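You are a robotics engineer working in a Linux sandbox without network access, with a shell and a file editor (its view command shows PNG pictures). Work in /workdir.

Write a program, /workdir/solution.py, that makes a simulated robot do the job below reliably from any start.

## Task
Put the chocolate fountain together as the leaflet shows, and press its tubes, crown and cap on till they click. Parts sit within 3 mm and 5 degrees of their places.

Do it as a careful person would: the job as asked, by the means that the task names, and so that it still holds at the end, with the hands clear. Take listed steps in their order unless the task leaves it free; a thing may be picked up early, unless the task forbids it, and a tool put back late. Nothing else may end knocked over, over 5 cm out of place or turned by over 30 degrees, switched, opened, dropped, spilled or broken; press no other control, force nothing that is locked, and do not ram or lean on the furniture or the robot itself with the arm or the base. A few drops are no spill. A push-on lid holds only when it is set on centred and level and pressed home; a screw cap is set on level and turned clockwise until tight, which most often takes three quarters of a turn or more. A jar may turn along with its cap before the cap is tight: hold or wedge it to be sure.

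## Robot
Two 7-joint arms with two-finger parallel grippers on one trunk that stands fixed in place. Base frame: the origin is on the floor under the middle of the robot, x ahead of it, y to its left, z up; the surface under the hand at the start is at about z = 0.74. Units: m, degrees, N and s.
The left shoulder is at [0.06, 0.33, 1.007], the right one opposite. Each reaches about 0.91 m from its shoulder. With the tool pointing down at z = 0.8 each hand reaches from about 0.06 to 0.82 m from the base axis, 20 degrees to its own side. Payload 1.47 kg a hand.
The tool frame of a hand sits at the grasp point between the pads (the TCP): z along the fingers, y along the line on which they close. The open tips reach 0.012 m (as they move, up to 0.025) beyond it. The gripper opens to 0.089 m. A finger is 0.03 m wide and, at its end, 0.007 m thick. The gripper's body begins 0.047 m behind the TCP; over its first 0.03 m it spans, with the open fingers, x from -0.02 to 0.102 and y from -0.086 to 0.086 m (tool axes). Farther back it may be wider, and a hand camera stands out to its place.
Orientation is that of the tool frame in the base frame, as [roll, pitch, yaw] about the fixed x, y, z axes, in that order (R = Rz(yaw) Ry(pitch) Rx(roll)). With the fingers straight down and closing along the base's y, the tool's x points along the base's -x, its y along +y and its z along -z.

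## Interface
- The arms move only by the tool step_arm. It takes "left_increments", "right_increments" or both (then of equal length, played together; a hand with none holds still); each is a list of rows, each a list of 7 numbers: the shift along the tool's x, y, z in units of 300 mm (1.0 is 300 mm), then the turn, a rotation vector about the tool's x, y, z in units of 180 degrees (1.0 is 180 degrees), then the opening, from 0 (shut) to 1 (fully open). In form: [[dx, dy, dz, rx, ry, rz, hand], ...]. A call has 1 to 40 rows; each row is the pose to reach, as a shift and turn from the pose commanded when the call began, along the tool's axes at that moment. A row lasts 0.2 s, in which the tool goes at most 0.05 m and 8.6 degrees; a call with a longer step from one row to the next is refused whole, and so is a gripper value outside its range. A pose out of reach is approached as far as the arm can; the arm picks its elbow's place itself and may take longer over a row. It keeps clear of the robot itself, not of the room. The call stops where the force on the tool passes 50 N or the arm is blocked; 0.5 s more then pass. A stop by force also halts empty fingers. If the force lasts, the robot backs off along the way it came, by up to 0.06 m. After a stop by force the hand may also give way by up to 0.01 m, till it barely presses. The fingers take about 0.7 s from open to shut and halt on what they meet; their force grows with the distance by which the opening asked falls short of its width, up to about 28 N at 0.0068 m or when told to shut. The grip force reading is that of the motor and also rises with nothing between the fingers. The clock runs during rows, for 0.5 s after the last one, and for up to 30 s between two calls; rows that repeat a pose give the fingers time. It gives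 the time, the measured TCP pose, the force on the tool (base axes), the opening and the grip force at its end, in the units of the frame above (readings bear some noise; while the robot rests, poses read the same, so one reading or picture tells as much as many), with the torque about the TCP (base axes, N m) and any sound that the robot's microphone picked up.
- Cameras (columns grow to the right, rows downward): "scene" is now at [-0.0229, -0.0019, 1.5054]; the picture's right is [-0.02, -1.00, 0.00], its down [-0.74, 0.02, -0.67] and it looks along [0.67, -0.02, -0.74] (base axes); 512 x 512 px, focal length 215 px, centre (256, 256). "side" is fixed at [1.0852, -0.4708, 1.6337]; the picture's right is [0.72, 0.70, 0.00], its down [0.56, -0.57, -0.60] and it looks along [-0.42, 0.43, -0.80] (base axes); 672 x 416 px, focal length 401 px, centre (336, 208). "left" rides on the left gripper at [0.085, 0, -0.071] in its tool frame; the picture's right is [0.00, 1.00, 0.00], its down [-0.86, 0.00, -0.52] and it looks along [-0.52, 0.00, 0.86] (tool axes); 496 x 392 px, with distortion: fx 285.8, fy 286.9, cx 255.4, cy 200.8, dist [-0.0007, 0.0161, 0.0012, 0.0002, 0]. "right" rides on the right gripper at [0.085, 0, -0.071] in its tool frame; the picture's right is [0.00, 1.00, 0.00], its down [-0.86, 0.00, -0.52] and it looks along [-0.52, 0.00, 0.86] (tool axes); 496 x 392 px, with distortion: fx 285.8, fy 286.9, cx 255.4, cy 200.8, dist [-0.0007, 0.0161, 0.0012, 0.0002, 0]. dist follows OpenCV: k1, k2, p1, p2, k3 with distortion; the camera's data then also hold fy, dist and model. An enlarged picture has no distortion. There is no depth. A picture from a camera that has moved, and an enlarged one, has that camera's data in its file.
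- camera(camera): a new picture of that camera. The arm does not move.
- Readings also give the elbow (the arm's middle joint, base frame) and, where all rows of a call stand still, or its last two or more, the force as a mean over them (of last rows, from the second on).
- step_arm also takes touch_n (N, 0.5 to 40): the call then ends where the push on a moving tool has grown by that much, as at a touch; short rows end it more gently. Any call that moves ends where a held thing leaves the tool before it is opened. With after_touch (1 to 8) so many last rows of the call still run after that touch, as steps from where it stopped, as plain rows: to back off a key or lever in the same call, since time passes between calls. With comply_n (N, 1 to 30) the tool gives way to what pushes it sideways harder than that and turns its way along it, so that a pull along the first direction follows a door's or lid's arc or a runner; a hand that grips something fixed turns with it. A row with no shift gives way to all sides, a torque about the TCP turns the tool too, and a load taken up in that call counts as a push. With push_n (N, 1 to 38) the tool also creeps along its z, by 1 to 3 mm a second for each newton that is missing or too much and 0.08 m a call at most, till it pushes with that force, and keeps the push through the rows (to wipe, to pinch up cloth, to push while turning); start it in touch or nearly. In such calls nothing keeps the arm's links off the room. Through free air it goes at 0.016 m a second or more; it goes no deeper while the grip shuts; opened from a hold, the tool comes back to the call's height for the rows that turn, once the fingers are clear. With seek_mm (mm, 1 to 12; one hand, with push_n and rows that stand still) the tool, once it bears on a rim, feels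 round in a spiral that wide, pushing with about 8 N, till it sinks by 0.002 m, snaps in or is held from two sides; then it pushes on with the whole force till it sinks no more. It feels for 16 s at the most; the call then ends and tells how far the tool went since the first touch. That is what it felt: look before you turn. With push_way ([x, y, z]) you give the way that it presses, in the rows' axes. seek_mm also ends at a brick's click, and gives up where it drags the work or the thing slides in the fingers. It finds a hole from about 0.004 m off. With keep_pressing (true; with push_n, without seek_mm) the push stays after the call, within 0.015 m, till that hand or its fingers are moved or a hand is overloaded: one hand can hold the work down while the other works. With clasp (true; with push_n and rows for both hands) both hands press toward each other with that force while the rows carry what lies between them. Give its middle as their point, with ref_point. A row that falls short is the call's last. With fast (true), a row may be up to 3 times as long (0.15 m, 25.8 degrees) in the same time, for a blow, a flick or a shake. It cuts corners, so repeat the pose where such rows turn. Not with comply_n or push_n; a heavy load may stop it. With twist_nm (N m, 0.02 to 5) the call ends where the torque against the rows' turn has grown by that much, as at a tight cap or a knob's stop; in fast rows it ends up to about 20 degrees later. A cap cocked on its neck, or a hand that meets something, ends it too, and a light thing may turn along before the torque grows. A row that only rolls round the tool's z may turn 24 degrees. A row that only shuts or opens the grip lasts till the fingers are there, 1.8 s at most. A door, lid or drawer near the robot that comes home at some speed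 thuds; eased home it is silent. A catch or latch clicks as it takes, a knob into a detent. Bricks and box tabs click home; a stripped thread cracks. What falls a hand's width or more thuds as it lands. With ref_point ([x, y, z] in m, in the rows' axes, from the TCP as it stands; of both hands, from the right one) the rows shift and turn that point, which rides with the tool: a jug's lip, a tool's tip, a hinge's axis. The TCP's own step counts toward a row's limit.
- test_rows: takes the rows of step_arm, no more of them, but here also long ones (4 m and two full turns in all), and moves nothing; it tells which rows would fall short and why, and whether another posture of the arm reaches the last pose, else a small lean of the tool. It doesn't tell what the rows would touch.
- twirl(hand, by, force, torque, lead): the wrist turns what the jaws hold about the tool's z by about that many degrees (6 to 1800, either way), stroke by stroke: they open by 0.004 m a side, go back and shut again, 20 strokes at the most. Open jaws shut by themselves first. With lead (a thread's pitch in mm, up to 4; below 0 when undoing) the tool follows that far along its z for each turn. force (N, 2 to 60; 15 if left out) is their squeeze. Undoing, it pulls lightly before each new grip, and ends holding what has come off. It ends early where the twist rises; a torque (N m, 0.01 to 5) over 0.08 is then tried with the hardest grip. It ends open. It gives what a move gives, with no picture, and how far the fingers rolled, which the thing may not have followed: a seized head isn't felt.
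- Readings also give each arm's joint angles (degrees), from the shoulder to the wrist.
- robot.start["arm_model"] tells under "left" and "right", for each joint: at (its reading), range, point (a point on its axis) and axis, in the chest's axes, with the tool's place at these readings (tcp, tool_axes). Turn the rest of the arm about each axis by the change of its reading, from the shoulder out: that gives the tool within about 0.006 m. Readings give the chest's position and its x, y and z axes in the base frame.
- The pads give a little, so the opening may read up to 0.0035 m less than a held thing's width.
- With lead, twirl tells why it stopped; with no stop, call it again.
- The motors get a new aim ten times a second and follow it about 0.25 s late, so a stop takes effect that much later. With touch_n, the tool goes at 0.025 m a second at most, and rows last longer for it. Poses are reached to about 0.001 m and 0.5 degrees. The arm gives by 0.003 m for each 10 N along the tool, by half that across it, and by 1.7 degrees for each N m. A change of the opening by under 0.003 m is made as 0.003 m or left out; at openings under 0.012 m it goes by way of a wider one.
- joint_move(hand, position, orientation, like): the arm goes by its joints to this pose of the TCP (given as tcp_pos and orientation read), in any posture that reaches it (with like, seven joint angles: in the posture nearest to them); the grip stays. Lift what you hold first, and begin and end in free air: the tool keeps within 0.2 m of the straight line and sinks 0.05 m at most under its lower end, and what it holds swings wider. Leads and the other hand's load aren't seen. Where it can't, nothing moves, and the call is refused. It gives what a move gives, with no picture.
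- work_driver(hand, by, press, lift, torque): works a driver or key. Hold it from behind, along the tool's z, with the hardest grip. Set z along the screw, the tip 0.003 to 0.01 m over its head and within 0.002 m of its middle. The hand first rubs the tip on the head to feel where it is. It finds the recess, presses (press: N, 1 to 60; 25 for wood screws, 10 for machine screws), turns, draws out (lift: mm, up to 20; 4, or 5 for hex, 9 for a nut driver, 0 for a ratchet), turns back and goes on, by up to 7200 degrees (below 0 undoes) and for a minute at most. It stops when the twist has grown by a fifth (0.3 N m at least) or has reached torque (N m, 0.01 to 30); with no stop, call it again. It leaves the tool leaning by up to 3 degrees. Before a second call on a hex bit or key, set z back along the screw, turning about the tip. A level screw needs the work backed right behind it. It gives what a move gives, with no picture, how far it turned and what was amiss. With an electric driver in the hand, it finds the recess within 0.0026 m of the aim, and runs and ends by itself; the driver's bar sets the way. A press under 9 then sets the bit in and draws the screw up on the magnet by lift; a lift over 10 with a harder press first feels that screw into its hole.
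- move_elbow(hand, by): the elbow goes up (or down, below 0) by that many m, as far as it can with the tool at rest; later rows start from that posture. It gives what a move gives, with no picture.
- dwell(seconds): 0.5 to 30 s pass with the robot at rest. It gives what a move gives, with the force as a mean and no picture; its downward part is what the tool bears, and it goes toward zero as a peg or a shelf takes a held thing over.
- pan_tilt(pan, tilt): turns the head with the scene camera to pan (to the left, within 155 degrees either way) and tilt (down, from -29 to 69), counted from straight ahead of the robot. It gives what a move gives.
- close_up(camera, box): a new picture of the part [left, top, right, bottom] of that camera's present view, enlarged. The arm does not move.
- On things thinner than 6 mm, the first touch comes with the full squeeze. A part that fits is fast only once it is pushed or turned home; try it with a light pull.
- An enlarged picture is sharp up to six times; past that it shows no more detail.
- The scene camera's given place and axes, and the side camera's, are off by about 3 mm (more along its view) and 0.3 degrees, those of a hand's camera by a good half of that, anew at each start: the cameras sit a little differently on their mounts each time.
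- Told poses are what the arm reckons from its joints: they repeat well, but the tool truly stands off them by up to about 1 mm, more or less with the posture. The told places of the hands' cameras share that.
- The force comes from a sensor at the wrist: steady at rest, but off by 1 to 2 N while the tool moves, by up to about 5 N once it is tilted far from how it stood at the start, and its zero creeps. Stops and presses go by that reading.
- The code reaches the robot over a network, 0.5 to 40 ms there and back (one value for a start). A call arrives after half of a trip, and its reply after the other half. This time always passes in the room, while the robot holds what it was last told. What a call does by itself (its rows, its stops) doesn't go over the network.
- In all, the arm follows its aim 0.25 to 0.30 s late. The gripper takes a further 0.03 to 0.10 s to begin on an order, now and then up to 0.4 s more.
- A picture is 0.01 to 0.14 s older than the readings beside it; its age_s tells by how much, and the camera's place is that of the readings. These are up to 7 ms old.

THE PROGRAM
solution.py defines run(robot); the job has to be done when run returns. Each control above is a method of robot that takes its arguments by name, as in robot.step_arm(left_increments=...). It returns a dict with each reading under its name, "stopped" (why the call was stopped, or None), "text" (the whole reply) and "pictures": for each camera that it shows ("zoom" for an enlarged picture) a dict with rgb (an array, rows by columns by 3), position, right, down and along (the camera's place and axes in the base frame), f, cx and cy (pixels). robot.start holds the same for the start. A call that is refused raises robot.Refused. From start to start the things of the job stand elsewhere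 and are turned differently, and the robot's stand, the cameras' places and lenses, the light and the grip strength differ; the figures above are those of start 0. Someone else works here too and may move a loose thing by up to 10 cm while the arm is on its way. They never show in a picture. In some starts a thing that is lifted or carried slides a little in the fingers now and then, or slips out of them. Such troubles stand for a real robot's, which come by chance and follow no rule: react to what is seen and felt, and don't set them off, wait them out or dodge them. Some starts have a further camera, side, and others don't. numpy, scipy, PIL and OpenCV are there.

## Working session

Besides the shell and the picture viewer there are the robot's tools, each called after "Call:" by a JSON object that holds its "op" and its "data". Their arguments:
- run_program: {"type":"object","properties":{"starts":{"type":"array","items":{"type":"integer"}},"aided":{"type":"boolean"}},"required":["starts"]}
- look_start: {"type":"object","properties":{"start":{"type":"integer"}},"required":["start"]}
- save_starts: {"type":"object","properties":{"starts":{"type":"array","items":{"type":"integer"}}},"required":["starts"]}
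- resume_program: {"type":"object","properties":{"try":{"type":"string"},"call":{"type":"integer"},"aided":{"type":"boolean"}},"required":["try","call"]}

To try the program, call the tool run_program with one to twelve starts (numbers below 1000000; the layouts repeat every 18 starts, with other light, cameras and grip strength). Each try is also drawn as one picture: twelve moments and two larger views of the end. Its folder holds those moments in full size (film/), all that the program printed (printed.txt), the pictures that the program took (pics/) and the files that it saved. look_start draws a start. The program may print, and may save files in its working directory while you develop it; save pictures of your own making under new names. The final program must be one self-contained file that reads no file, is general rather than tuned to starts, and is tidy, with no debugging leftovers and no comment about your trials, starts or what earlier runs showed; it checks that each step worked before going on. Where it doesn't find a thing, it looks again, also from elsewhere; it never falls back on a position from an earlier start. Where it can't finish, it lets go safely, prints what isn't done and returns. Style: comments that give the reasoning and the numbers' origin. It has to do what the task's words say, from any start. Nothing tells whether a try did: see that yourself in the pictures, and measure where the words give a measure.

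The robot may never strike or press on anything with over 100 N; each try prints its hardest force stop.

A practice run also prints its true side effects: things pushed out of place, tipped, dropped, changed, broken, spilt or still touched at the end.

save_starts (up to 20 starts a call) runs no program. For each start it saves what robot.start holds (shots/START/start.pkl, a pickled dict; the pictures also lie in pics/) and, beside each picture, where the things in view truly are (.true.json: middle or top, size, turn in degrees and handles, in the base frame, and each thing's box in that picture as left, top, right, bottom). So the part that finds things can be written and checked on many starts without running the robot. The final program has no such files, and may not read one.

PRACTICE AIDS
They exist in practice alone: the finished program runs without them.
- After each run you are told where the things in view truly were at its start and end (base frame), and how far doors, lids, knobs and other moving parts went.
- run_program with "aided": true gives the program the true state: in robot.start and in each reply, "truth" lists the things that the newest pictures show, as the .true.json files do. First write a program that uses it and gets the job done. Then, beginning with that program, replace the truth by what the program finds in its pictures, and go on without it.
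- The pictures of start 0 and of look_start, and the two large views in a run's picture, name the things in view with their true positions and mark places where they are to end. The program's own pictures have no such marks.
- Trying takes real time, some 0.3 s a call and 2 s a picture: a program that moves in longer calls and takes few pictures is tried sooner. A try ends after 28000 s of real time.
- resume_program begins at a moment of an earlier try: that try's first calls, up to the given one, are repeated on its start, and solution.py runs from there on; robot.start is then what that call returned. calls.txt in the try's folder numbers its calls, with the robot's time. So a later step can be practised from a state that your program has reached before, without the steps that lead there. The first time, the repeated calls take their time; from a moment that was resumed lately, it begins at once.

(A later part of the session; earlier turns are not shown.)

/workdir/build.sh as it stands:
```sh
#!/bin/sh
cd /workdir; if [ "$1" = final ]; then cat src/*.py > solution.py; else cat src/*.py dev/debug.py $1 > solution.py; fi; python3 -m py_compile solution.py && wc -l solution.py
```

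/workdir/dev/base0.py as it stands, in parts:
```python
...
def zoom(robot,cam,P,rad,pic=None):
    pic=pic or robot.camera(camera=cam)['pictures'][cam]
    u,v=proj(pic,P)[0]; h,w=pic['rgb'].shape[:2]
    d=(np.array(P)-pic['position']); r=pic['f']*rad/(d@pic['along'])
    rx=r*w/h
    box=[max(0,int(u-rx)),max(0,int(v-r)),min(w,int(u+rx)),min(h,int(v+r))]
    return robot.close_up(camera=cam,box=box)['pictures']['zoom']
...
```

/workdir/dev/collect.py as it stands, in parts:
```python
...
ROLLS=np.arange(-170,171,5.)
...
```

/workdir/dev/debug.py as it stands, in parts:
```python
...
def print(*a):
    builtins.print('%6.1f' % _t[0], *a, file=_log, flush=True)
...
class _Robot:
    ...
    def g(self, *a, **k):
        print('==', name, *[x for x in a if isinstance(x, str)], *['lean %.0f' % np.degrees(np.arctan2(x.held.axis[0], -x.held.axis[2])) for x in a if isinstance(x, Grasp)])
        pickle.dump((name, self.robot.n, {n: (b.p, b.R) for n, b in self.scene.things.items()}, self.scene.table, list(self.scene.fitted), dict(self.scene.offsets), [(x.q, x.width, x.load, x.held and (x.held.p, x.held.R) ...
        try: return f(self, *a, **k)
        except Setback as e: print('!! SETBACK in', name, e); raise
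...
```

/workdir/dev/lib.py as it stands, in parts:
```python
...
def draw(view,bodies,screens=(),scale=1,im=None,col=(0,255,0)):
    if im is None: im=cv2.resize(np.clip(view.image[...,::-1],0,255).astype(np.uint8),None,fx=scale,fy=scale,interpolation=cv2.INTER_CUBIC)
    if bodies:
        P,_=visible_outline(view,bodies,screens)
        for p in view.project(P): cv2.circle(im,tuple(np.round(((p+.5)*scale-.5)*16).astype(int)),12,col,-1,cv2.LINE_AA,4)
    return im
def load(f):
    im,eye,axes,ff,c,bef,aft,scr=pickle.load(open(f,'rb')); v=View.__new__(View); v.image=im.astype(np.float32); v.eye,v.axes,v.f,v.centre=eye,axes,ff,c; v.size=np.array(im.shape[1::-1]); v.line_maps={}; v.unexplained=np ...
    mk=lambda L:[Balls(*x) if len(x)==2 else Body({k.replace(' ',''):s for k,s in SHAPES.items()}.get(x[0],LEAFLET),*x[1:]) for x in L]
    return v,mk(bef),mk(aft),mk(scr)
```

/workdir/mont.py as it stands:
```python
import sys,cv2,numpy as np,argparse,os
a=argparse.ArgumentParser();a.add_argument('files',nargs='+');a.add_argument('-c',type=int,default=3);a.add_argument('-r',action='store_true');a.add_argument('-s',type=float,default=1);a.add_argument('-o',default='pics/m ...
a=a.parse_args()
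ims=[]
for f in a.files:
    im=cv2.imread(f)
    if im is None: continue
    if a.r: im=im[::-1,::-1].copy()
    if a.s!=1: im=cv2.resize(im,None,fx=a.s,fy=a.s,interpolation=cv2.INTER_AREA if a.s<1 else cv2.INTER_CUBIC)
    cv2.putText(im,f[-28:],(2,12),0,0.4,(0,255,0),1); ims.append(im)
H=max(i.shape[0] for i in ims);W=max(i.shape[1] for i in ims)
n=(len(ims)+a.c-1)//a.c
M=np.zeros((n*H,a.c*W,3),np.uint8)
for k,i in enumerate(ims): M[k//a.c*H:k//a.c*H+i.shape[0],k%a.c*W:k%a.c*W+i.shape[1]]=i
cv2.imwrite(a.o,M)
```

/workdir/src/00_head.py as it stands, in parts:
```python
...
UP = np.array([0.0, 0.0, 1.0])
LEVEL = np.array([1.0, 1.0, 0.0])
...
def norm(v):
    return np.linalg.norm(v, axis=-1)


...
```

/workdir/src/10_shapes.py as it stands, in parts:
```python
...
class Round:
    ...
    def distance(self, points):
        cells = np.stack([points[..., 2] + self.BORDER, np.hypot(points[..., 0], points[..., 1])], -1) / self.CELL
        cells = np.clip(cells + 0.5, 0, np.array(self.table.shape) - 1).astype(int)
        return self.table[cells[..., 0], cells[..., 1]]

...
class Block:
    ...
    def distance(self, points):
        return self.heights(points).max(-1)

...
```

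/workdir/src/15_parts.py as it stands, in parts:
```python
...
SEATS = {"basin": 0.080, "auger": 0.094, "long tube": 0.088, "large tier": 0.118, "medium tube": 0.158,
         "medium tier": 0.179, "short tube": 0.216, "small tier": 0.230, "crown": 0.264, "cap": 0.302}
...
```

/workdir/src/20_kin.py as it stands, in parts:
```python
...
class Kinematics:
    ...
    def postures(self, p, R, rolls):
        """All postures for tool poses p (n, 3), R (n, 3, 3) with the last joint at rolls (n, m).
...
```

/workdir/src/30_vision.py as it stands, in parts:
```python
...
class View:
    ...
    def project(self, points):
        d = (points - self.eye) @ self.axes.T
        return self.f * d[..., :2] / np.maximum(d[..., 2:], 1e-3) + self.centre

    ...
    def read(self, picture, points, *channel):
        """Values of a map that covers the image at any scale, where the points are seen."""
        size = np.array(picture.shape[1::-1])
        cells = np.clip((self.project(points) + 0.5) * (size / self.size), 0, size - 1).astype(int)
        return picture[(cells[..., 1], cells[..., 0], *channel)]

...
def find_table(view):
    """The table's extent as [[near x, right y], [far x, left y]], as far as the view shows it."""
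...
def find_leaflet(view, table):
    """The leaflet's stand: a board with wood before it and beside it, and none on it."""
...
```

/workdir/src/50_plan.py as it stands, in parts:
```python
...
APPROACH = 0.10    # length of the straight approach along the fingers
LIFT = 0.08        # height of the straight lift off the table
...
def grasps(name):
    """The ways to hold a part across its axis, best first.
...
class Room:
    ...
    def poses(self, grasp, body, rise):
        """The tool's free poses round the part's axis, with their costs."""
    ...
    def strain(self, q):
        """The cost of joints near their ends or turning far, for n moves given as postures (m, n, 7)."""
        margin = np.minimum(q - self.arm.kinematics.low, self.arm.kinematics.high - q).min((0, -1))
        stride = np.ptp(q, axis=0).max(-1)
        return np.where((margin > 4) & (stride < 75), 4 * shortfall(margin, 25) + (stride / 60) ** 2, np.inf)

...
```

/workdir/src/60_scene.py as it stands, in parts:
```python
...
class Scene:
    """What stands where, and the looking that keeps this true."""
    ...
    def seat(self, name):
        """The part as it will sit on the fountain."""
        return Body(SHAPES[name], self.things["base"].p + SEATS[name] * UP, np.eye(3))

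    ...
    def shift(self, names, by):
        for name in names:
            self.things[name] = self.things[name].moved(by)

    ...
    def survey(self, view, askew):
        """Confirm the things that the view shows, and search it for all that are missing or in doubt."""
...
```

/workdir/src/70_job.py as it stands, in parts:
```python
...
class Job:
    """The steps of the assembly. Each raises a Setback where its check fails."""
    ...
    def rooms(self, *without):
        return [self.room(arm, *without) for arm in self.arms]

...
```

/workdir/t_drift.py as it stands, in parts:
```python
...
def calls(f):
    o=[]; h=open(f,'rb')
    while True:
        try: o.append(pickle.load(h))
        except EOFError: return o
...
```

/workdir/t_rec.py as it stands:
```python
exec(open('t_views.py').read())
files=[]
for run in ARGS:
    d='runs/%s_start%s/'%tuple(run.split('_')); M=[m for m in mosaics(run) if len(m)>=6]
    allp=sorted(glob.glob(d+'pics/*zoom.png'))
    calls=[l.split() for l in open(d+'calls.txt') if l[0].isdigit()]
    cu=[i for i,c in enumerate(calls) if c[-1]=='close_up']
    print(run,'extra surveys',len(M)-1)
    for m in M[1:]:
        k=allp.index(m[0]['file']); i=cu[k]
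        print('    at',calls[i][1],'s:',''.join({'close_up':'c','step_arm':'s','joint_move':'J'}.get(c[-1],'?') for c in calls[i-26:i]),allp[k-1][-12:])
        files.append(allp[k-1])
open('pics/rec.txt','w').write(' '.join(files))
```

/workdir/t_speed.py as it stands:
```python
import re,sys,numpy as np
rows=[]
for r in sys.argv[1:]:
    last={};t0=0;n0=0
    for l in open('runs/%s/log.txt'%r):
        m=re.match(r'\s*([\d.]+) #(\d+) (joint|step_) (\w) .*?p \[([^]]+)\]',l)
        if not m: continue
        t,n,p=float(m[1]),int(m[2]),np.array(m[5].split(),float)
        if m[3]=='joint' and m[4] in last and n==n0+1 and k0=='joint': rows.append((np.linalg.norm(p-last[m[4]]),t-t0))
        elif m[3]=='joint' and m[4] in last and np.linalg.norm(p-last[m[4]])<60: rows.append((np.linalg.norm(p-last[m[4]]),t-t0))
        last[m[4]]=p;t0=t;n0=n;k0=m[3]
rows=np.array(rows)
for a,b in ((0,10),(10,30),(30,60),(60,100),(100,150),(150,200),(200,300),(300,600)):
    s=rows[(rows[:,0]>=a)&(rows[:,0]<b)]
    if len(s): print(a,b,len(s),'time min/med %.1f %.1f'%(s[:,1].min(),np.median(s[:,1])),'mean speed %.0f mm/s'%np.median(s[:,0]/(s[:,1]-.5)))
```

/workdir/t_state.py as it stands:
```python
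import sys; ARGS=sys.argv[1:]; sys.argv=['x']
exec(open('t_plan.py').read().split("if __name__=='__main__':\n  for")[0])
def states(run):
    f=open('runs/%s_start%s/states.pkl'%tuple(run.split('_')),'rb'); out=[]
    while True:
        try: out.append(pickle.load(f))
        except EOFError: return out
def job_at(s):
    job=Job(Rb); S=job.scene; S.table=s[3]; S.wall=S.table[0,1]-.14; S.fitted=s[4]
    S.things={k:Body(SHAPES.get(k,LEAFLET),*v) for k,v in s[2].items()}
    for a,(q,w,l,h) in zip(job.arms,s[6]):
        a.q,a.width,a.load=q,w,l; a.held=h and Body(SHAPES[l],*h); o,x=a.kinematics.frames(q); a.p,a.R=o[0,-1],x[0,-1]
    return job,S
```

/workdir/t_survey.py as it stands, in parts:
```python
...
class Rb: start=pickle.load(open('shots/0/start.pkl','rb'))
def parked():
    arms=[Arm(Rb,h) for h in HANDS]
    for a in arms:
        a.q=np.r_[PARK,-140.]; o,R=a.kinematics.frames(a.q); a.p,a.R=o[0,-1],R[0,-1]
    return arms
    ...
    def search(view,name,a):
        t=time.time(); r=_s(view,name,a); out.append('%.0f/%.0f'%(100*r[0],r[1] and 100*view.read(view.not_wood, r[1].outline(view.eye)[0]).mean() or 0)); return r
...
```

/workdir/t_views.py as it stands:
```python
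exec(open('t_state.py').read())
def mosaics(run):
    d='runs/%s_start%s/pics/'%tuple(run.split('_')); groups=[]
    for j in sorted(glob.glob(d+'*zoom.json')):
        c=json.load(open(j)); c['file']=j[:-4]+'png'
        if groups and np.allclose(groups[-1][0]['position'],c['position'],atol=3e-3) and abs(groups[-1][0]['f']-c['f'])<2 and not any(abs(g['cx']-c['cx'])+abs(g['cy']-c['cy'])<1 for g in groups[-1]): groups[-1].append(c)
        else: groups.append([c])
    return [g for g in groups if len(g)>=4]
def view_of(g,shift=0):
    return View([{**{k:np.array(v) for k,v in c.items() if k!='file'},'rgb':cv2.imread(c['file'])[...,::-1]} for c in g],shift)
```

Call:
{"op": "run_program", "data": {"starts": [27783,51145,38464]}}

```text
start 27783: the program ran to its end; ended at 778 s after 546 calls; force stops 0; side effects: none; picture: runs/039_start27783/film.png
truly, at the start (base frame, m): fountain base middle [0.688, -0.09, 0.802], turned 98.0 degrees; fountain basin middle [0.508, 0.22, 0.758], turned -170.0 degrees; auger middle [0.728, -0.265, 0.873], turned -86.0 degrees; large tier middle [0.336, -0.166, 0.759], turned -142.0 degrees; medium tier middle [0.351, -0.446, 0.757], turned -161.0 degrees; small tier middle [0.826, -0.557, 0.756], turned -9.0 degrees; long tower tube middle [0.474, 0.035, 0.768], turned 168.0 degrees; medium tower tube middle [0.511, -0.125, 0.766], turned -135.0 degrees; short tower tube middle [0.73, 0.286, 0.762], turned -92.0 degrees; crown middle [0.584, -0.433, 0.756], turned 31.0 degrees; auger cap middle [0.636, 0.027, 0.749], turned -91.0 degrees
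truly, at the end (base frame, m): fountain base middle [0.688, -0.09, 0.802], turned 98.0 degrees; fountain basin middle [0.687, -0.09, 0.838], turned 150.0 degrees; auger middle [0.688, -0.09, 0.944], turned -78.0 degrees; large tier middle [0.687, -0.09, 0.877], turned -100.0 degrees; medium tier middle [0.687, -0.09, 0.937], turned -51.0 degrees; small tier middle [0.687, -0.09, 0.986], turned 21.0 degrees; long tower tube middle [0.687, -0.09, 0.87], turned -169.0 degrees; medium tower tube middle [0.687, -0.09, 0.934], turned 160.0 degrees; short tower tube middle [0.687, -0.09, 0.987], turned 65.0 degrees; crown middle [0.687, -0.09, 1.021], turned 91.0 degrees; auger cap middle [0.688, -0.09, 1.053], turned -116.0 degrees
t 778 cpu 143 clicks 5 seeks 0 The fountain is together.

start 51145: the program ran to its end; ended at 629 s after 489 calls; force stops 0; side effects: none; picture: runs/039_start51145/film.png
truly, at the start (base frame, m): fountain base middle [0.422, 0.047, 0.802], turned 89.0 degrees; fountain basin middle [0.537, 0.282, 0.758], turned 83.0 degrees; auger middle [0.598, -0.125, 0.873], turned -127.0 degrees; large tier middle [0.347, -0.244, 0.759], turned 176.0 degrees; medium tier middle [0.437, -0.436, 0.757], turned -114.0 degrees; small tier middle [0.762, -0.094, 0.756], turned 68.0 degrees; long tower tube middle [0.613, 0.055, 0.768], turned 154.0 degrees; medium tower tube middle [0.719, 0.173, 0.766], turned 7.0 degrees; short tower tube middle [0.738, 0.378, 0.762], turned 59.0 degrees; crown middle [0.712, -0.406, 0.756], turned -69.0 degrees; auger cap middle [0.507, -0.099, 0.749], turned 16.0 degrees; auger stand middle [0.598, -0.125, 0.766], turned -127.0 degrees
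truly, at the end (base frame, m): fountain base middle [0.422, 0.047, 0.802], turned 89.0 degrees; fountain basin middle [0.422, 0.048, 0.838], turned 25.0 degrees; auger middle [0.422, 0.047, 0.944], turned -103.0 degrees; large tier middle [0.422, 0.048, 0.877], turned 157.0 degrees; medium tier middle [0.422, 0.048, 0.937], turned -69.0 degrees; small tier middle [0.422, 0.048, 0.986], turned 124.0 degrees; long tower tube middle [0.422, 0.048, 0.87], turned -55.0 degrees; medium tower tube middle [0.422, 0.048, 0.934], turned 50.0 degrees; short tower tube middle [0.422, 0.048, 0.987], turned 90.0 degrees; crown middle [0.422, 0.048, 1.021], turned -8.0 degrees; auger cap middle [0.422, 0.047, 1.053], turned -90.0 degrees
t 628 cpu 77 clicks 5 seeks 1 !! put stopped (right hand): the held thing left the tool; the commanded; The fountain is together.

start 38464: the program ran to its end; ended at 865 s after 641 calls; force stops 0; side effects: none; picture: runs/039_start38464/film.png
truly, at the start (base frame, m): fountain base middle [0.378, 0.063, 0.802], turned 81.0 degrees; fountain basin middle [0.521, 0.348, 0.758], turned -95.0 degrees; auger middle [0.696, -0.104, 0.873], turned -89.0 degrees; large tier middle [0.483, -0.136, 0.759], turned 94.0 degrees; medium tier middle [0.522, -0.334, 0.757], turned -166.0 degrees; small tier middle [0.746, -0.309, 0.756], turned 102.0 degrees; long tower tube middle [0.801, 0.02, 0.768], turned 27.0 degrees; medium tower tube middle [0.697, 0.278, 0.766], turned 135.0 degrees; short tower tube middle [0.717, 0.467, 0.762], turned -40.0 degrees; crown middle [0.886, -0.089, 0.756], turned 95.0 degrees; auger cap middle [0.619, -0.049, 0.749], turned -77.0 degrees; auger stand middle [0.696, -0.104, 0.766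], turned -89.0 degrees
truly, at the end (base frame, m): fountain base middle [0.377, 0.064, 0.802], turned 82.0 degrees; fountain basin middle [0.377, 0.064, 0.838], turned -135.0 degrees; auger middle [0.377, 0.064, 0.944], turned -91.0 degrees; large tier middle [0.376, 0.064, 0.877], turned 145.0 degrees; medium tier middle [0.376, 0.064, 0.937], turned 77.0 degrees; small tier middle [0.377, 0.065, 0.986], turned 142.0 degrees; long tower tube middle [0.377, 0.064, 0.87], turned 160.0 degrees; medium tower tube middle [0.377, 0.064, 0.934], turned 16.0 degrees; short tower tube middle [0.377, 0.064, 0.987], turned -94.0 degrees; crown middle [0.377, 0.064, 1.021], turned -103.0 degrees; auger cap middle [0.377, 0.064, 1.053], turned -138.0 degrees
t 865 cpu 161 clicks 5 seeks 1 !! pick the long tube isn't where it was; !! pick the long tube isn't where it was; !! put stopped (left hand): the held thing left the tool; the commanded ; !! put stopped (right hand): the held thing left the tool; the commanded; !! put stopped (right hand): the held thing left the tool; the commanded; The fountain is together.
```

```bash
cd /workdir && python3 t_speed.py 039_start27783 039_start51145 039_start38464; grep -c REFUSED runs/039_*/log.txt; for r in 039_start51145 039_start38464; do grep -B3 "#.*held thing left" runs/$r/log.txt | grep -E '#|--' | cut -c1-120; done; echo; grep -B5 "SETBACK in pick" runs/039_start38464/log.txt | cut -c1-130; echo; grep -h -B4 seek_mm runs/039_*/log.txt | cut -c1-150
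```

```text
0 10 42 time min/med 0.8 1.3 mean speed 3 mm/s
10 30 30 time min/med 0.8 0.9 mean speed 50 mm/s
30 60 173 time min/med 0.8 1.0 mean speed 96 mm/s
60 100 118 time min/med 0.8 1.0 mean speed 150 mm/s
100 150 13 time min/med 0.8 1.3 mean speed 133 mm/s
150 200 49 time min/med 1.2 1.5 mean speed 181 mm/s
200 300 76 time min/med 1.0 1.6 mean speed 210 mm/s
300 600 10 time min/med 1.3 1.9 mean speed 238 mm/s
runs/039_start27783/log.txt:0
runs/039_start38464/log.txt:0
runs/039_start51145/log.txt:0
 344.0 #254 joint r dq 1  p [494.7 -408.5 916.6] F [-0.4 -0.5 -0.9] w 0.0 [-46 10 19 118 35 73 44] heard: thud | stopped
 512.1 #349 joint l dq 0  p [711.7 424.4 873.4] F [0.2 -1.2 -0.4] w 0.0 [-16 37 11 83 -9 53 57] stopped (left hand): the
--
 644.7 #457 joint r dq 2  p [841.5 -67.0 864.1] F [-0.6 -1.1 -1.8] w 55.3 [-0 68 30 49 12 37 132] 
 645.7 #458 joint r dq 1  p [815.4 -48.3 877.2] F [-0.1 -1.5 -2.0] w 55.3 [-4 66 38 54 8 40 131] 
 647.3 #459 joint r dq 3  p [786.1 -26.0 897.4] F [0.4 -1.4 -1.2] w 55.3 [-6 64 42 58 10 44 127] 
 648.6 #460 joint r dq 3  p [753.7 -5.2 924.0] F [0.7 -1.5 -0.8] w 0.0 [-10 61 47 62 9 47 125] heard: thud | stopped (ri
--
 766.1 #552 joint r dq 1  p [695.6 20.4 991.2] F [-1.2 -1.0 -2.2] w 18.0 [-30 57 73 95 -85 25 -74] 
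 767.2 #553 joint r dq 3  p [671.1 45.2 1033.2] F [-1.0 -1.0 -2.6] w 17.5 [-31 55 73 98 -93 12 -80] 
 768.2 #554 joint r dq 4  p [631.3 64.1 1067.8] F [-0.7 -1.0 -2.7] w 17.5 [-32 53 74 100 -101 1 -85] 
 769.3 #555 joint r dq 4  p [590.8 74.6 1087.2] F [-1.1 -0.9 -3.4] w 0.0 [-35 56 78 103 -108 -4 -91] heard: thud | stopp

 178.8   v82 measure longtube share 0.11 n 199 shift [-10.8 10.6 -0.6] turn 15.2
 178.8   v83 measure longtube share 0.15 n 181 shift [-10.7 3.1 -0.1] turn 2.8
 178.8   v84 perched longtube share 0.14 n 202 shift [-13.1 19.6 -16.6] turn 21.1
 182.2 #118 step_ r [0.0 0.0 0.0]  p [748.7 -6.5 814.9] F [-1.0 -1.2 1.8] w 62.8  
 183.6 #119 step_ r [-1.1 -0.9 -58.7]  p [718.2 -19.7 861.1] F [-0.8 -1.0 -1.8] w 62.5  
 183.6 !! SETBACK in pick the long tube isn't where it was
--
 265.7 #163 joint l dq 2  p [501.1 424.3 1049.7] F [-0.2 -0.4 -0.2] w 61.5 [-19 -0 2 103 8 84 -147] 
 267.9 #164 joint l dq 0  p [594.2 300.3 864.0] F [-0.5 -0.4 0.3] w 61.5 [-14 37 9 84 18 83 -148] 
 267.9   v94 measure longtube share 0.06 n 257 shift [11.4 -16.0 -0.1] turn 0.5
 267.9   v95 measure longtube share 0.11 n 184 shift [3.8 5.1 -0.0] turn 18.1
 267.9   v96 perched longtube share 0.37 n 255 shift [33.1 -40.5 -5.6] turn 15.1
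 267.9 !! SETBACK in pick the long tube isn't where it was

 125.7 #90 step_ r [20.3 -0.6 20.1] {'touch_n': 3} p [372.7 67.9 924.4] F [-2.5 2.2 -2.5] w 17.5  stopped in row 5 (right hand): the force on the tool
 127.0 #91 step_ r [17.4 -0.4 17.4] {'touch_n': 3} p [372.8 68.2 922.6] F [-1.3 2.6 -1.9] w 17.5  stopped in row 4 (right hand): the force on the tool
 128.9 #92 step_ r [16.1 -0.5 16.3] {'touch_n': 3} p [372.6 68.2 916.7] F [-2.5 2.2 -2.0] w 17.5  stopped in row 7 (right hand): the force on the tool
 129.9 #93 step_ r [11.8 -0.4 12.2] {'touch_n': 3} p [372.9 68.0 916.7] F [-1.2 2.5 -2.8] w 17.5  stopped in row 3 (right hand): the force on the tool
 148.7 #94 step_ r [0.0 0.0 0.0] {'push_n': 4, 'seek_mm': 4} p [373.9 68.4 909.0] F [-1.1 4.0 -1.7] w 17.5  the right tool went since the first touch:
--
 170.9   v61 fountain_error base share 0.75 n 361 shift [-2.7 2.1 -0.6] turn 0.0
 172.1 #133 step_ r [2.8 -0.4 2.0]  p [433.7 36.9 1154.6] F [0.1 -0.5 -1.4] w 48.4  
 174.9 #134 step_ r [182.6 -2.1 109.3] {'touch_n': 5} p [434.2 37.9 1105.5] F [0.1 -0.3 -0.9] w 48.4  stopped in row 11 (right hand): the force on the
 175.9 #135 step_ r [140.0 0.2 84.9] {'touch_n': 5} p [434.0 37.7 1105.1] F [0.4 -0.6 -1.6] w 48.4  stopped in row 2 (right hand): the force on the to
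 191.4 #136 step_ r [0.0 0.0 0.0] {'push_n': 6, 'seek_mm': 4} p [434.8 36.6 1025.3] F [-0.3 -0.1 -1.0] w 48.4  the right tool went since the first tou
```

```bash
cd /workdir && ./build.sh final && md5sum solution.py && awk 'length > 120' solution.py | wc -l && grep -c -i -E "debug|pickle|truth|imwrite|open\(" solution.py; diff solution.py dev/final_038.txt
```

```text
1856 solution.py
e5984c915402d053307668c371bcd9b0  solution.py
0
0
1463,1464d1462
<         # Any leg takes about a second. A load goes some 5 cm in each, so that it isn't flung away if it slips.
<         leg = 8 if arm.load else 45
1466c1464
<             for q in np.linspace(a, b, int(effort(b - a) / leg) + 2)[1:]:
---
>             for q in np.linspace(a, b, int(effort(b - a) / 45) + 2)[1:]:
```

Call:
{"op": "run_program", "data": {"starts": [9000,9001,9002,9003,9004,9005,9006,9007,9008]}}

```text
start 9000: the program ran to its end; ended at 668 s after 487 calls; force stops 0; side effects: none; picture: runs/040_start9000/film.png
truly, at the start (base frame, m): fountain base middle [0.497, 0.004, 0.802], turned 86.0 degrees; fountain basin middle [0.547, 0.324, 0.758], turned 26.0 degrees; auger middle [0.776, -0.171, 0.873], turned -127.0 degrees; large tier middle [0.606, -0.182, 0.759], turned -95.0 degrees; medium tier middle [0.449, -0.391, 0.757], turned 136.0 degrees; small tier middle [0.675, -0.34, 0.756], turned -98.0 degrees; long tower tube middle [0.781, 0.412, 0.768], turned 42.0 degrees; medium tower tube middle [0.676, 0.068, 0.766], turned 179.0 degrees; short tower tube middle [0.728, 0.183, 0.762], turned 151.0 degrees; crown middle [0.779, -0.407, 0.756], turned -84.0 degrees; auger cap middle [0.459, -0.106, 0.749], turned 175.0 degrees
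truly, at the end (base frame, m): fountain base middle [0.497, 0.004, 0.802], turned 86.0 degrees; fountain basin middle [0.496, 0.004, 0.838], turned -14.0 degrees; auger middle [0.497, 0.004, 0.944], turned -116.0 degrees; large tier middle [0.496, 0.004, 0.877], turned -85.0 degrees; medium tier middle [0.496, 0.005, 0.937], turned 156.0 degrees; small tier middle [0.496, 0.004, 0.986], turned -54.0 degrees; long tower tube middle [0.496, 0.004, 0.87], turned 85.0 degrees; medium tower tube middle [0.496, 0.004, 0.934], turned 62.0 degrees; short tower tube middle [0.496, 0.004, 0.987], turned 44.0 degrees; crown middle [0.496, 0.004, 1.021], turned -24.0 degrees; auger cap middle [0.497, 0.004, 1.053], turned 70.0 degrees
The fountain is together.

start 9001: the program ran to its end; ended at 759 s after 533 calls; force stops 0; side effects: none; picture: runs/040_start9001/film.png
truly, at the start (base frame, m): fountain base middle [0.538, -0.014, 0.802], turned -180.0 degrees; fountain basin middle [0.6, 0.2, 0.758], turned -90.0 degrees; auger middle [0.737, -0.208, 0.873], turned -107.0 degrees; large tier middle [0.523, -0.2, 0.759], turned -74.0 degrees; medium tier middle [0.502, -0.516, 0.757], turned -122.0 degrees; small tier middle [0.809, -0.344, 0.756], turned -58.0 degrees; long tower tube middle [0.693, 0.03, 0.768], turned 76.0 degrees; medium tower tube middle [0.76, 0.251, 0.766], turned -166.0 degrees; short tower tube middle [0.737, 0.391, 0.762], turned -159.0 degrees; crown middle [0.785, -0.505, 0.756], turned -114.0 degrees; auger cap middle [0.682, -0.048, 0.749], turned 99.0 degrees
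truly, at the end (base frame, m): fountain base middle [0.538, -0.014, 0.802], turned -180.0 degrees; fountain basin middle [0.539, -0.014, 0.838], turned -109.0 degrees; auger middle [0.538, -0.014, 0.944], turned -59.0 degrees; large tier middle [0.539, -0.013, 0.877], turned -74.0 degrees; medium tier middle [0.539, -0.014, 0.937], turned -82.0 degrees; small tier middle [0.539, -0.014, 0.986], turned -2.0 degrees; long tower tube middle [0.539, -0.014, 0.87], turned -90.0 degrees; medium tower tube middle [0.539, -0.014, 0.934], turned 74.0 degrees; short tower tube middle [0.539, -0.014, 0.987], turned 60.0 degrees; crown middle [0.539, -0.014, 1.021], turned -55.0 degrees; auger cap middle [0.538, -0.014, 1.053], turned 166.0 degrees
The fountain is together.

start 9002: the program ran to its end; ended at 595 s after 450 calls; force stops 0; side effects: none; picture: runs/040_start9002/film.png
truly, at the start (base frame, m): fountain base middle [0.418, 0.179, 0.802], turned 157.0 degrees; fountain basin middle [0.617, 0.456, 0.758], turned -91.0 degrees; auger middle [0.621, -0.124, 0.873], turned -91.0 degrees; large tier middle [0.431, -0.057, 0.759], turned -112.0 degrees; medium tier middle [0.442, -0.249, 0.757], turned -8.0 degrees; small tier middle [0.863, -0.145, 0.756], turned 29.0 degrees; long tower tube middle [0.798, 0.053, 0.768], turned -32.0 degrees; medium tower tube middle [0.593, 0.259, 0.766], turned 33.0 degrees; short tower tube middle [0.716, 0.264, 0.762], turned 151.0 degrees; crown middle [0.571, -0.414, 0.756], turned 127.0 degrees; auger cap middle [0.591, 0.053, 0.749], turned 159.0 degrees; auger stand middle [0.621, -0.124, 0.766], turned -91.0 degrees
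truly, at the end (base frame, m): fountain base middle [0.418, 0.179, 0.802], turned 157.0 degrees; fountain basin middle [0.418, 0.178, 0.838], turned -111.0 degrees; auger middle [0.418, 0.179, 0.944], turned -22.0 degrees; large tier middle [0.418, 0.178, 0.877], turned -112.0 degrees; medium tier middle [0.418, 0.178, 0.937], turned -23.0 degrees; small tier middle [0.418, 0.178, 0.986], turned 99.0 degrees; long tower tube middle [0.418, 0.178, 0.87], turned 28.0 degrees; medium tower tube middle [0.418, 0.178, 0.934], turned -21.0 degrees; short tower tube middle [0.418, 0.178, 0.987], turned -106.0 degrees; crown middle [0.418, 0.178, 1.021], turned 177.0 degrees; auger cap middle [0.418, 0.179, 1.053], turned -50.0 degrees
The fountain is together.

start 9003: the program ran to its end; ended at 672 s after 499 calls; force stops 0; side effects: none; picture: runs/040_start9003/film.png
truly, at the start (base frame, m): fountain base middle [0.615, -0.019, 0.802], turned -92.0 degrees; fountain basin middle [0.556, 0.321, 0.758], turned 134.0 degrees; auger middle [0.708, -0.184, 0.873], turned -84.0 degrees; large tier middle [0.575, -0.2, 0.759], turned -90.0 degrees; medium tier middle [0.662, -0.432, 0.757], turned 95.0 degrees; small tier middle [0.805, -0.302, 0.756], turned 8.0 degrees; long tower tube middle [0.832, -0.108, 0.768], turned -59.0 degrees; medium tower tube middle [0.765, 0.226, 0.766], turned -118.0 degrees; short tower tube middle [0.746, 0.374, 0.762], turned 98.0 degrees; crown middle [0.431, -0.2, 0.756], turned 58.0 degrees; auger cap middle [0.689, 0.112, 0.749], turned 140.0 degrees; auger stand middle [0.708, -0.184, 0.766], turned -84.0 degrees
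truly, at the end (base frame, m): fountain base middle [0.615, -0.019, 0.802], turned -92.0 degrees; fountain basin middle [0.615, -0.019, 0.838], turned 93.0 degrees; auger middle [0.615, -0.019, 0.944], turned -47.0 degrees; large tier middle [0.615, -0.019, 0.877], turned -110.0 degrees; medium tier middle [0.615, -0.02, 0.937], turned 125.0 degrees; small tier middle [0.614, -0.019, 0.986], turned 39.0 degrees; long tower tube middle [0.615, -0.019, 0.87], turned -52.0 degrees; medium tower tube middle [0.615, -0.019, 0.934], turned -115.0 degrees; short tower tube middle [0.615, -0.019, 0.987], turned -139.0 degrees; crown middle [0.615, -0.019, 1.021], turned 20.0 degrees; auger cap middle [0.615, -0.019, 1.053], turned -114.0 degrees
The fountain is together.

start 9004: the program ran to its end; ended at 825 s after 589 calls; force stops 0; side effects: choc crown on the floor; picture: runs/040_start9004/film.png
truly, at the start (base frame, m): fountain base middle [0.578, 0.032, 0.802], turned -87.0 degrees; fountain basin middle [0.494, 0.346, 0.758], turned 161.0 degrees; auger middle [0.702, -0.123, 0.873], turned -113.0 degrees; large tier middle [0.475, -0.172, 0.759], turned -107.0 degrees; medium tier middle [0.592, -0.363, 0.757], turned 86.0 degrees; small tier middle [0.851, -0.094, 0.756], turned 98.0 degrees; long tower tube middle [0.735, 0.233, 0.768], turned 84.0 degrees; medium tower tube middle [0.802, 0.058, 0.766], turned -44.0 degrees; short tower tube middle [0.673, 0.316, 0.762], turned -131.0 degrees; crown middle [0.623, -0.503, 0.756], turned 21.0 degrees; auger cap middle [0.433, 0.077, 0.749], turned 148.0 degrees; auger stand middle [0.702, -0.123, 0.766], turned -113.0 degrees
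truly, at the end (base frame, m): fountain base middle [0.578, 0.032, 0.802], turned -87.0 degrees; fountain basin middle [0.578, 0.032, 0.838], turned 122.0 degrees; auger middle [0.578, 0.032, 0.944], turned -76.0 degrees; large tier middle [0.578, 0.032, 0.877], turned -56.0 degrees; medium tier middle [0.579, 0.032, 0.937], turned 146.0 degrees; small tier middle [0.578, 0.031, 0.986], turned 154.0 degrees; long tower tube middle [0.578, 0.032, 0.87], turned 71.0 degrees; medium tower tube middle [0.578, 0.032, 0.934], turned 63.0 degrees; short tower tube middle [0.578, 0.032, 0.987], turned 59.0 degrees; crown middle [0.537, -0.291, 0.016], turned 179.0 degrees; auger cap middle [0.433, 0.077, 0.749], turned 148.0 degrees
Stopped: the crown isn't where it was.
Not done: crown, cap.

start 9005: the program ran to its end; ended at 845 s after 593 calls; force stops 0; side effects: none; picture: runs/040_start9005/film.png
truly, at the start (base frame, m): fountain base middle [0.543, 0.058, 0.802], turned -89.0 degrees; fountain basin middle [0.515, 0.285, 0.758], turned 110.0 degrees; auger middle [0.709, -0.112, 0.873], turned -119.0 degrees; large tier middle [0.389, -0.14, 0.759], turned 39.0 degrees; medium tier middle [0.404, -0.354, 0.757], turned 9.0 degrees; small tier middle [0.803, -0.283, 0.756], turned 167.0 degrees; long tower tube middle [0.697, 0.121, 0.768], turned 78.0 degrees; medium tower tube middle [0.72, -0.001, 0.766], turned -20.0 degrees; short tower tube middle [0.747, 0.311, 0.762], turned -3.0 degrees; crown middle [0.599, -0.147, 0.756], turned 100.0 degrees; auger cap middle [0.685, 0.192, 0.749], turned 96.0 degrees
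truly, at the end (base frame, m): fountain base middle [0.543, 0.058, 0.802], turned -89.0 degrees; fountain basin middle [0.543, 0.058, 0.838], turned 83.0 degrees; auger middle [0.543, 0.058, 0.944], turned -69.0 degrees; large tier middle [0.544, 0.057, 0.877], turned 3.0 degrees; medium tier middle [0.544, 0.057, 0.937], turned 82.0 degrees; small tier middle [0.544, 0.058, 0.986], turned 178.0 degrees; long tower tube middle [0.543, 0.058, 0.87], turned -52.0 degrees; medium tower tube middle [0.543, 0.058, 0.934], turned -22.0 degrees; short tower tube middle [0.543, 0.058, 0.987], turned 15.0 degrees; crown middle [0.543, 0.058, 1.021], turned 139.0 degrees; auger cap middle [0.543, 0.058, 1.053], turned -139.0 degrees
The fountain is together.

start 9006: the program ran to its end; ended at 720 s after 510 calls; force stops 0; side effects: none; picture: runs/040_start9006/film.png
truly, at the start (base frame, m): fountain base middle [0.565, 0.079, 0.802], turned -91.0 degrees; fountain basin middle [0.461, 0.346, 0.758], turned -179.0 degrees; auger middle [0.628, -0.097, 0.873], turned -107.0 degrees; large tier middle [0.373, -0.055, 0.759], turned 65.0 degrees; medium tier middle [0.593, -0.237, 0.757], turned 72.0 degrees; small tier middle [0.841, -0.181, 0.756], turned -31.0 degrees; long tower tube middle [0.723, 0.092, 0.768], turned 150.0 degrees; medium tower tube middle [0.635, 0.368, 0.766], turned -68.0 degrees; short tower tube middle [0.615, 0.259, 0.762], turned -143.0 degrees; crown middle [0.667, -0.38, 0.756], turned -123.0 degrees; auger cap middle [0.437, 0.127, 0.749], turned -67.0 degrees
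truly, at the end (base frame, m): fountain base middle [0.565, 0.079, 0.802], turned -91.0 degrees; fountain basin middle [0.565, 0.079, 0.838], turned 151.0 degrees; auger middle [0.565, 0.079, 0.944], turned -77.0 degrees; large tier middle [0.565, 0.079, 0.877], turned 115.0 degrees; medium tier middle [0.565, 0.079, 0.937], turned 122.0 degrees; small tier middle [0.565, 0.079, 0.986], turned -23.0 degrees; long tower tube middle [0.565, 0.079, 0.87], turned -104.0 degrees; medium tower tube middle [0.565, 0.079, 0.934], turned -149.0 degrees; short tower tube middle [0.565, 0.079, 0.987], turned 92.0 degrees; crown middle [0.565, 0.079, 1.021], turned -63.0 degrees; auger cap middle [0.565, 0.079, 1.053], turned -96.0 degrees
The fountain is together.

start 9007: the program ran to its end; ended at 659 s after 508 calls; force stops 0; side effects: none; picture: runs/040_start9007/film.png
truly, at the start (base frame, m): fountain base middle [0.422, 0.047, 0.802], turned 89.0 degrees; fountain basin middle [0.537, 0.282, 0.758], turned 83.0 degrees; auger middle [0.598, -0.125, 0.873], turned -127.0 degrees; large tier middle [0.347, -0.244, 0.759], turned 176.0 degrees; medium tier middle [0.437, -0.436, 0.757], turned -114.0 degrees; small tier middle [0.762, -0.094, 0.756], turned 68.0 degrees; long tower tube middle [0.613, 0.055, 0.768], turned 154.0 degrees; medium tower tube middle [0.719, 0.173, 0.766], turned 7.0 degrees; short tower tube middle [0.738, 0.378, 0.762], turned 59.0 degrees; crown middle [0.712, -0.406, 0.756], turned -69.0 degrees; auger cap middle [0.507, -0.099, 0.749], turned 16.0 degrees; auger stand middle [0.598, -0.125, 0.766], turned -127.0 degrees
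truly, at the end (base frame, m): fountain base middle [0.422, 0.047, 0.802], turned 89.0 degrees; fountain basin middle [0.422, 0.047, 0.838], turned 25.0 degrees; auger middle [0.422, 0.047, 0.944], turned -157.0 degrees; large tier middle [0.421, 0.047, 0.877], turned 156.0 degrees; medium tier middle [0.422, 0.047, 0.937], turned -84.0 degrees; small tier middle [0.422, 0.047, 0.986], turned 127.0 degrees; long tower tube middle [0.422, 0.047, 0.87], turned -55.0 degrees; medium tower tube middle [0.422, 0.047, 0.934], turned 50.0 degrees; short tower tube middle [0.422, 0.047, 0.987], turned 25.0 degrees; crown middle [0.422, 0.047, 1.021], turned -8.0 degrees; auger cap middle [0.422, 0.047, 1.053], turned -90.0 degrees
The fountain is together.

start 9008: the program ran to its end; ended at 291 s after 257 calls; force stops 0; side effects: none; picture: runs/040_start9008/film.png
truly, at the start (base frame, m): fountain base middle [0.514, 0.071, 0.802], turned 173.0 degrees; fountain basin middle [0.518, 0.308, 0.758], turned 166.0 degrees; auger middle [0.725, -0.083, 0.873], turned -66.0 degrees; large tier middle [0.531, -0.131, 0.759], turned 15.0 degrees; medium tier middle [0.539, -0.322, 0.757], turned -89.0 degrees; small tier middle [0.884, -0.172, 0.756], turned -22.0 degrees; long tower tube middle [0.696, 0.15, 0.768], turned -84.0 degrees; medium tower tube middle [0.852, -0.026, 0.766], turned 106.0 degrees; short tower tube middle [0.693, 0.034, 0.762], turned -60.0 degrees; crown middle [0.694, -0.31, 0.756], turned 10.0 degrees; auger cap middle [0.677, 0.237, 0.749], turned -161.0 degrees
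truly, at the end (base frame, m): fountain base middle [0.514, 0.071, 0.802], turned 173.0 degrees; fountain basin middle [0.514, 0.071, 0.838], turned 135.0 degrees; auger middle [0.514, 0.071, 0.944], turned -26.0 degrees; large tier middle [0.514, 0.071, 0.877], turned 55.0 degrees; medium tier middle [0.539, -0.322, 0.757], turned -89.0 degrees; small tier middle [0.884, -0.172, 0.756], turned -22.0 degrees; long tower tube middle [0.514, 0.071, 0.87], turned -120.0 degrees; medium tower tube middle [0.892, 0.09, 0.766], turned 142.0 degrees; short tower tube middle [0.689, 0.032, 0.762], turned -96.0 degrees; crown middle [0.694, -0.31, 0.756], turned 10.0 degrees; auger cap middle [0.677, 0.237, 0.749], turned -161.0 degrees
Stopped: there is no way to take hold of the medium tube.
Not done: medium tube, medium tier, short tube, small tier, crown, cap.
```

```bash
cd /workdir && cp -r runs/040_start9004 runs/040_start9008 keep/; python3 t_rec.py $(ls runs | grep ^040 | sed 's/start//') | grep -v "surveys 0" | cut -c1-70; python3 - <<'EOF'
f=open('/workdir/pics/rec.txt').read().split()
a=[x for x in f if '9004' in x][:4]+[x for x in f if '9008' in x][:2]
open('/workdir/pics/rec2.txt','w').write(' '.join(a))
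EOF
python3 mont.py -c 6 -s 0.4 $(cat pics/rec2.txt)
```

```text
040_9004 extra surveys 8
    at 273.5 s: ssscJJJsJJJcJscssssssssJJJ 209_zoom.png
    at 521.6 s: cssssscsJJcJscsssscJJsssJJ 415_zoom.png
    at 553.1 s: ssJJccccccccsJJccccsJJcJJJ 442_zoom.png
    at 586.0 s: cJJJccccccccsJJccccsJJcJJJ 465_zoom.png
    at 654.3 s: JJccccJJsJccccJsJccccsJcJJ 512_zoom.png
    at 686.8 s: JcJJccccccccsJJccccsJJcJJJ 534_zoom.png
    at 717.1 s: cJJJccccccccsJJccccsJJcJJJ 557_zoom.png
    at 773.1 s: cJJsJJccccJJsJccccJsJccccJ 600_zoom.png
040_9005 extra surveys 1
    at 337.8 s: cJJsJJJccJscsssscJJJsssJJJ 248_zoom.png
040_9007 extra surveys 2
    at 393.3 s: ssssscJJsJJJcJscssssssssJJ 313_zoom.png
    at 478.1 s: ssscJJJsJJJccJscsssscsssJJ 392_zoom.png
040_9008 extra surveys 7
    at 264.2 s: JJsJJJccJscsssscJJJJsssJJJ 219_zoom.png
    at 283.0 s: JscsssscJJJJsssJJJcccccccc 238_zoom.png
    at 284.5 s: JJJJsssJJJcccccccccccccccc 247_zoom.png
    at 286.0 s: JJcccccccccccccccccccccccc 255_zoom.png
    at 287.5 s: cccccccccccccccccccccccccc 263_zoom.png
    at 289.0 s: cccccccccccccccccccccccccc 271_zoom.png
    at 290.5 s: cccccccccccccccccccccccccc 279_zoom.png
```

View /workdir/pics/m.png

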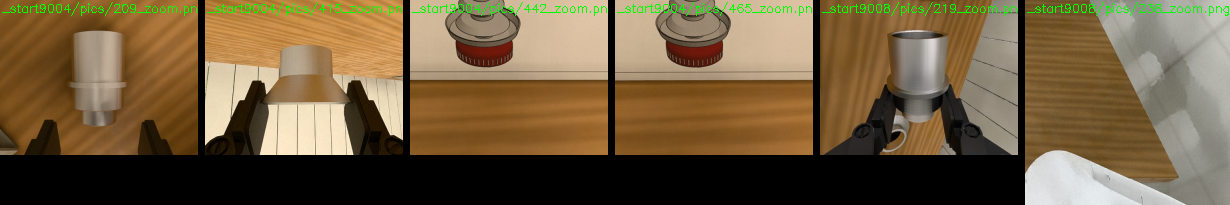

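```bash
cd /workdir && cat > t_reach.py <<'EOF'
exec(open('t_views.py').read())
M=mosaics('040_9008'); print([len(m) for m in M])
job=Job(Rb); job.arms=parked(); S=job.scene=Scene(Rb,job.arms)
v=view_of(M[0]); S.table=find_table(v); S.wall=S.table[0,1]-.14; S.things['leaflet']=find_leaflet(v,S.table); S.survey(v,False)
e0=S.things['base'].centre-[.514,.071,.802]
for n in list(SEATS)[:4]: S.things[n]=S.seat(n); S.fitted.append(n); S.shares[n]=1
N='medium tube'; del S.things[N]; v=view_of(M[1])
S.survey(v,True); im=draw(v,list(S.things.values())); u=v.project(S.things[N].centre).astype(int); cv2.imwrite('pics/d.jpg',im[max(0,u[1]-150):u[1]+250,u[0]-300:u[0]+250])
S.shift(list(S.things),-e0*LEVEL); b=S.things[N]; print(b.centre,b.axis,S.things['leaflet'].p,S.things['leaflet'].distance(b.centre),S.table)
pickle.dump((None,0,{n:(b.p,b.R) for n,b in S.things.items()},S.table,S.fitted,{},[(a.q,a.width,None,None) for a in job.arms]),open('keep/s9008.pkl','wb'))
for room in job.rooms(N):
    n=[(round(np.degrees(np.arctan2(g.held.axis[0],-g.held.axis[2]))),len(room.poses(g,b,LIFT)[0])) for g in grasps(N)]
    print(room.arm.hand,sorted(set(x for x in n if x[1])))
EOF
python3 t_reach.py
```

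```text
[8, 8, 8, 8, 8, 8, 8, 8]
[0.893 0.091 0.766] [-0.587 -0.774 -0.236] [0.806 0.326 0.74 ] 0.03961860964610994 [[ 0.2   -0.6  ]
 [ 1.06   0.695]]
left [(-82, 1), (82, 1)]
right [(-60, 1), (-52, 1), (-45, 2), (-45, 3), (-38, 1), (-38, 2), (-38, 3), (60, 1)]
```

View /workdir/pics/d.jpg

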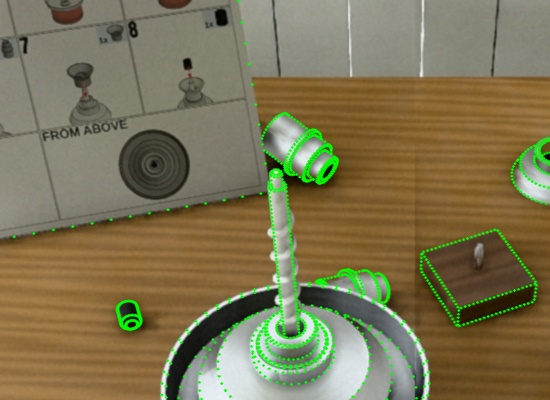

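```bash
cd /workdir && cat > t_why.py <<'EOF'
exec(open('t_views.py').read())
job,S=job_at(pickle.load(open('keep/s9008.pkl','rb'))); N='medium tube'; b=S.things[N]
print(job.arms[0].kinematics.low,job.arms[0].kinematics.high)
for room in job.rooms(N):
    K=room.arm.kinematics; seen=set()
    for g in grasps(N):
        c,p,R=room.poses(g,b,LIFT); lean=round(np.degrees(np.arctan2(g.held.axis[0],-g.held.axis[2])))
        if len(p):
            way=[p-APPROACH*R[:,:,2],p,p+LIFT*UP]; q=np.array([K.postures(at,R,np.tile(ROLLS,(len(p),1))) for at in way])
            ok=np.isfinite(q).all(-1); m=np.minimum(q-K.low,K.high-q).min(-1)
            if (lean,ok[1].any()) in seen: continue
            seen.add((lean,ok[1].any()))
            print(room.arm.hand,lean,'reach',norm(p-.247*R[:,:,2]-K.shoulder).round(3),'ik',ok.sum((1,2)),'margin %.1f'%np.nanmax(np.r_[m[1].ravel(),-1]),'strain ok',np.isfinite(room.strain(q)).sum())
EOF
python3 t_why.py
```

```text
[-175. -116. -175.   -3. -175.  -95. -175.] [175. 118. 175. 181. 175. 178. 175.]
left -82 reach [0.726] ik [22  0  0] margin -1.0 strain ok 0
left 82 reach [0.726] ik [21  0  0] margin -1.0 strain ok 0
right -38 reach [0.724] ik [31  0  0] margin -1.0 strain ok 0
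right -45 reach [0.73  0.721] ik [58  0  0] margin -1.0 strain ok 0
right -52 reach [0.723] ik [31  0  0] margin -1.0 strain ok 0
right -60 reach [0.73] ik [27  0  0] margin -1.0 strain ok 0
right 60 reach [0.73] ik [24  0  0] margin -1.0 strain ok 0
```

```bash
cd /workdir && cat > t_disp.py <<'EOF'
exec(open('t_views.py').read())
for run in ARGS:
    d='runs/%s_start%s/'%tuple(run.split('_')); M=[m for m in mosaics(run) if len(m)>=6]
    allp=sorted(glob.glob(d+'pics/*zoom.png')); calls=[l.split() for l in open(d+'calls.txt') if l[0].isdigit()]; cu=[i for i,c in enumerate(calls) if c[-1]=='close_up']
    S=Scene(Rb,parked()); v=view_of(M[0]); S.table=find_table(v); S.things['leaflet']=find_leaflet(v,S.table); S.survey(v,False)
    for m in M[1:]:
        i=cu[allp.index(m[0]['file'])]; s=''.join({'close_up':'c','step_arm':'s','joint_move':'J'}.get(c[-1],'?') for c in calls[i-40:i])
        kind='carry' if re.search('ssss+cJ+sssJ+$',s) else 'lift' if re.search('cssssssssJ+$',s) else 'other'
        old=dict(S.things); v=view_of(m); S.survey(v,False)
        mv=[(n,int(1000*norm(b.centre-old[n].centre))) for n,b in S.things.items() if n in SEATS and S.shares[n]>.55 and norm(b.centre-old[n].centre)>.004 and norm((b.centre-S.things['base'].centre)[:2])>.09]
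        if kind!='other': print(run,kind,mv,flush=True)
EOF
(python3 t_disp.py 037_311 037_315 037_316 037_318 038_38464 038_51145 038_612341 > o1.txt &  python3 t_disp.py 039_51145 039_38464 040_9005 040_9007 038_70307 038_66726 038_123458 > o2.txt; wait); cat o1.txt o2.txt; rm o1.txt o2.txt
```

```text
037_311 lift []
037_311 lift []
037_315 carry [('medium tier', 44)]
037_316 lift [('medium tier', 10), ('auger', 344)]
037_316 lift []
037_318 carry []
037_318 carry [('medium tier', 181), ('auger', 360), ('crown', 5)]
038_38464 carry [('medium tier', 302)]
038_38464 carry [('crown', 239), ('cap', 184)]
038_51145 carry [('short tube', 42)]
038_51145 carry [('crown', 305)]
038_612341 lift []
038_612341 lift [('large tier', 20)]
039_51145 carry [('medium tier', 84), ('auger', 340)]
039_38464 carry [('short tube', 68)]
039_38464 carry [('crown', 248)]
039_38464 carry []
040_9005 carry []
040_9007 lift [('auger', 343), ('short tube', 28)]
038_70307 lift [('auger', 336)]
038_70307 lift [('large tier', 13)]
038_66726 lift [('cap', 345)]
038_123458 lift []
```

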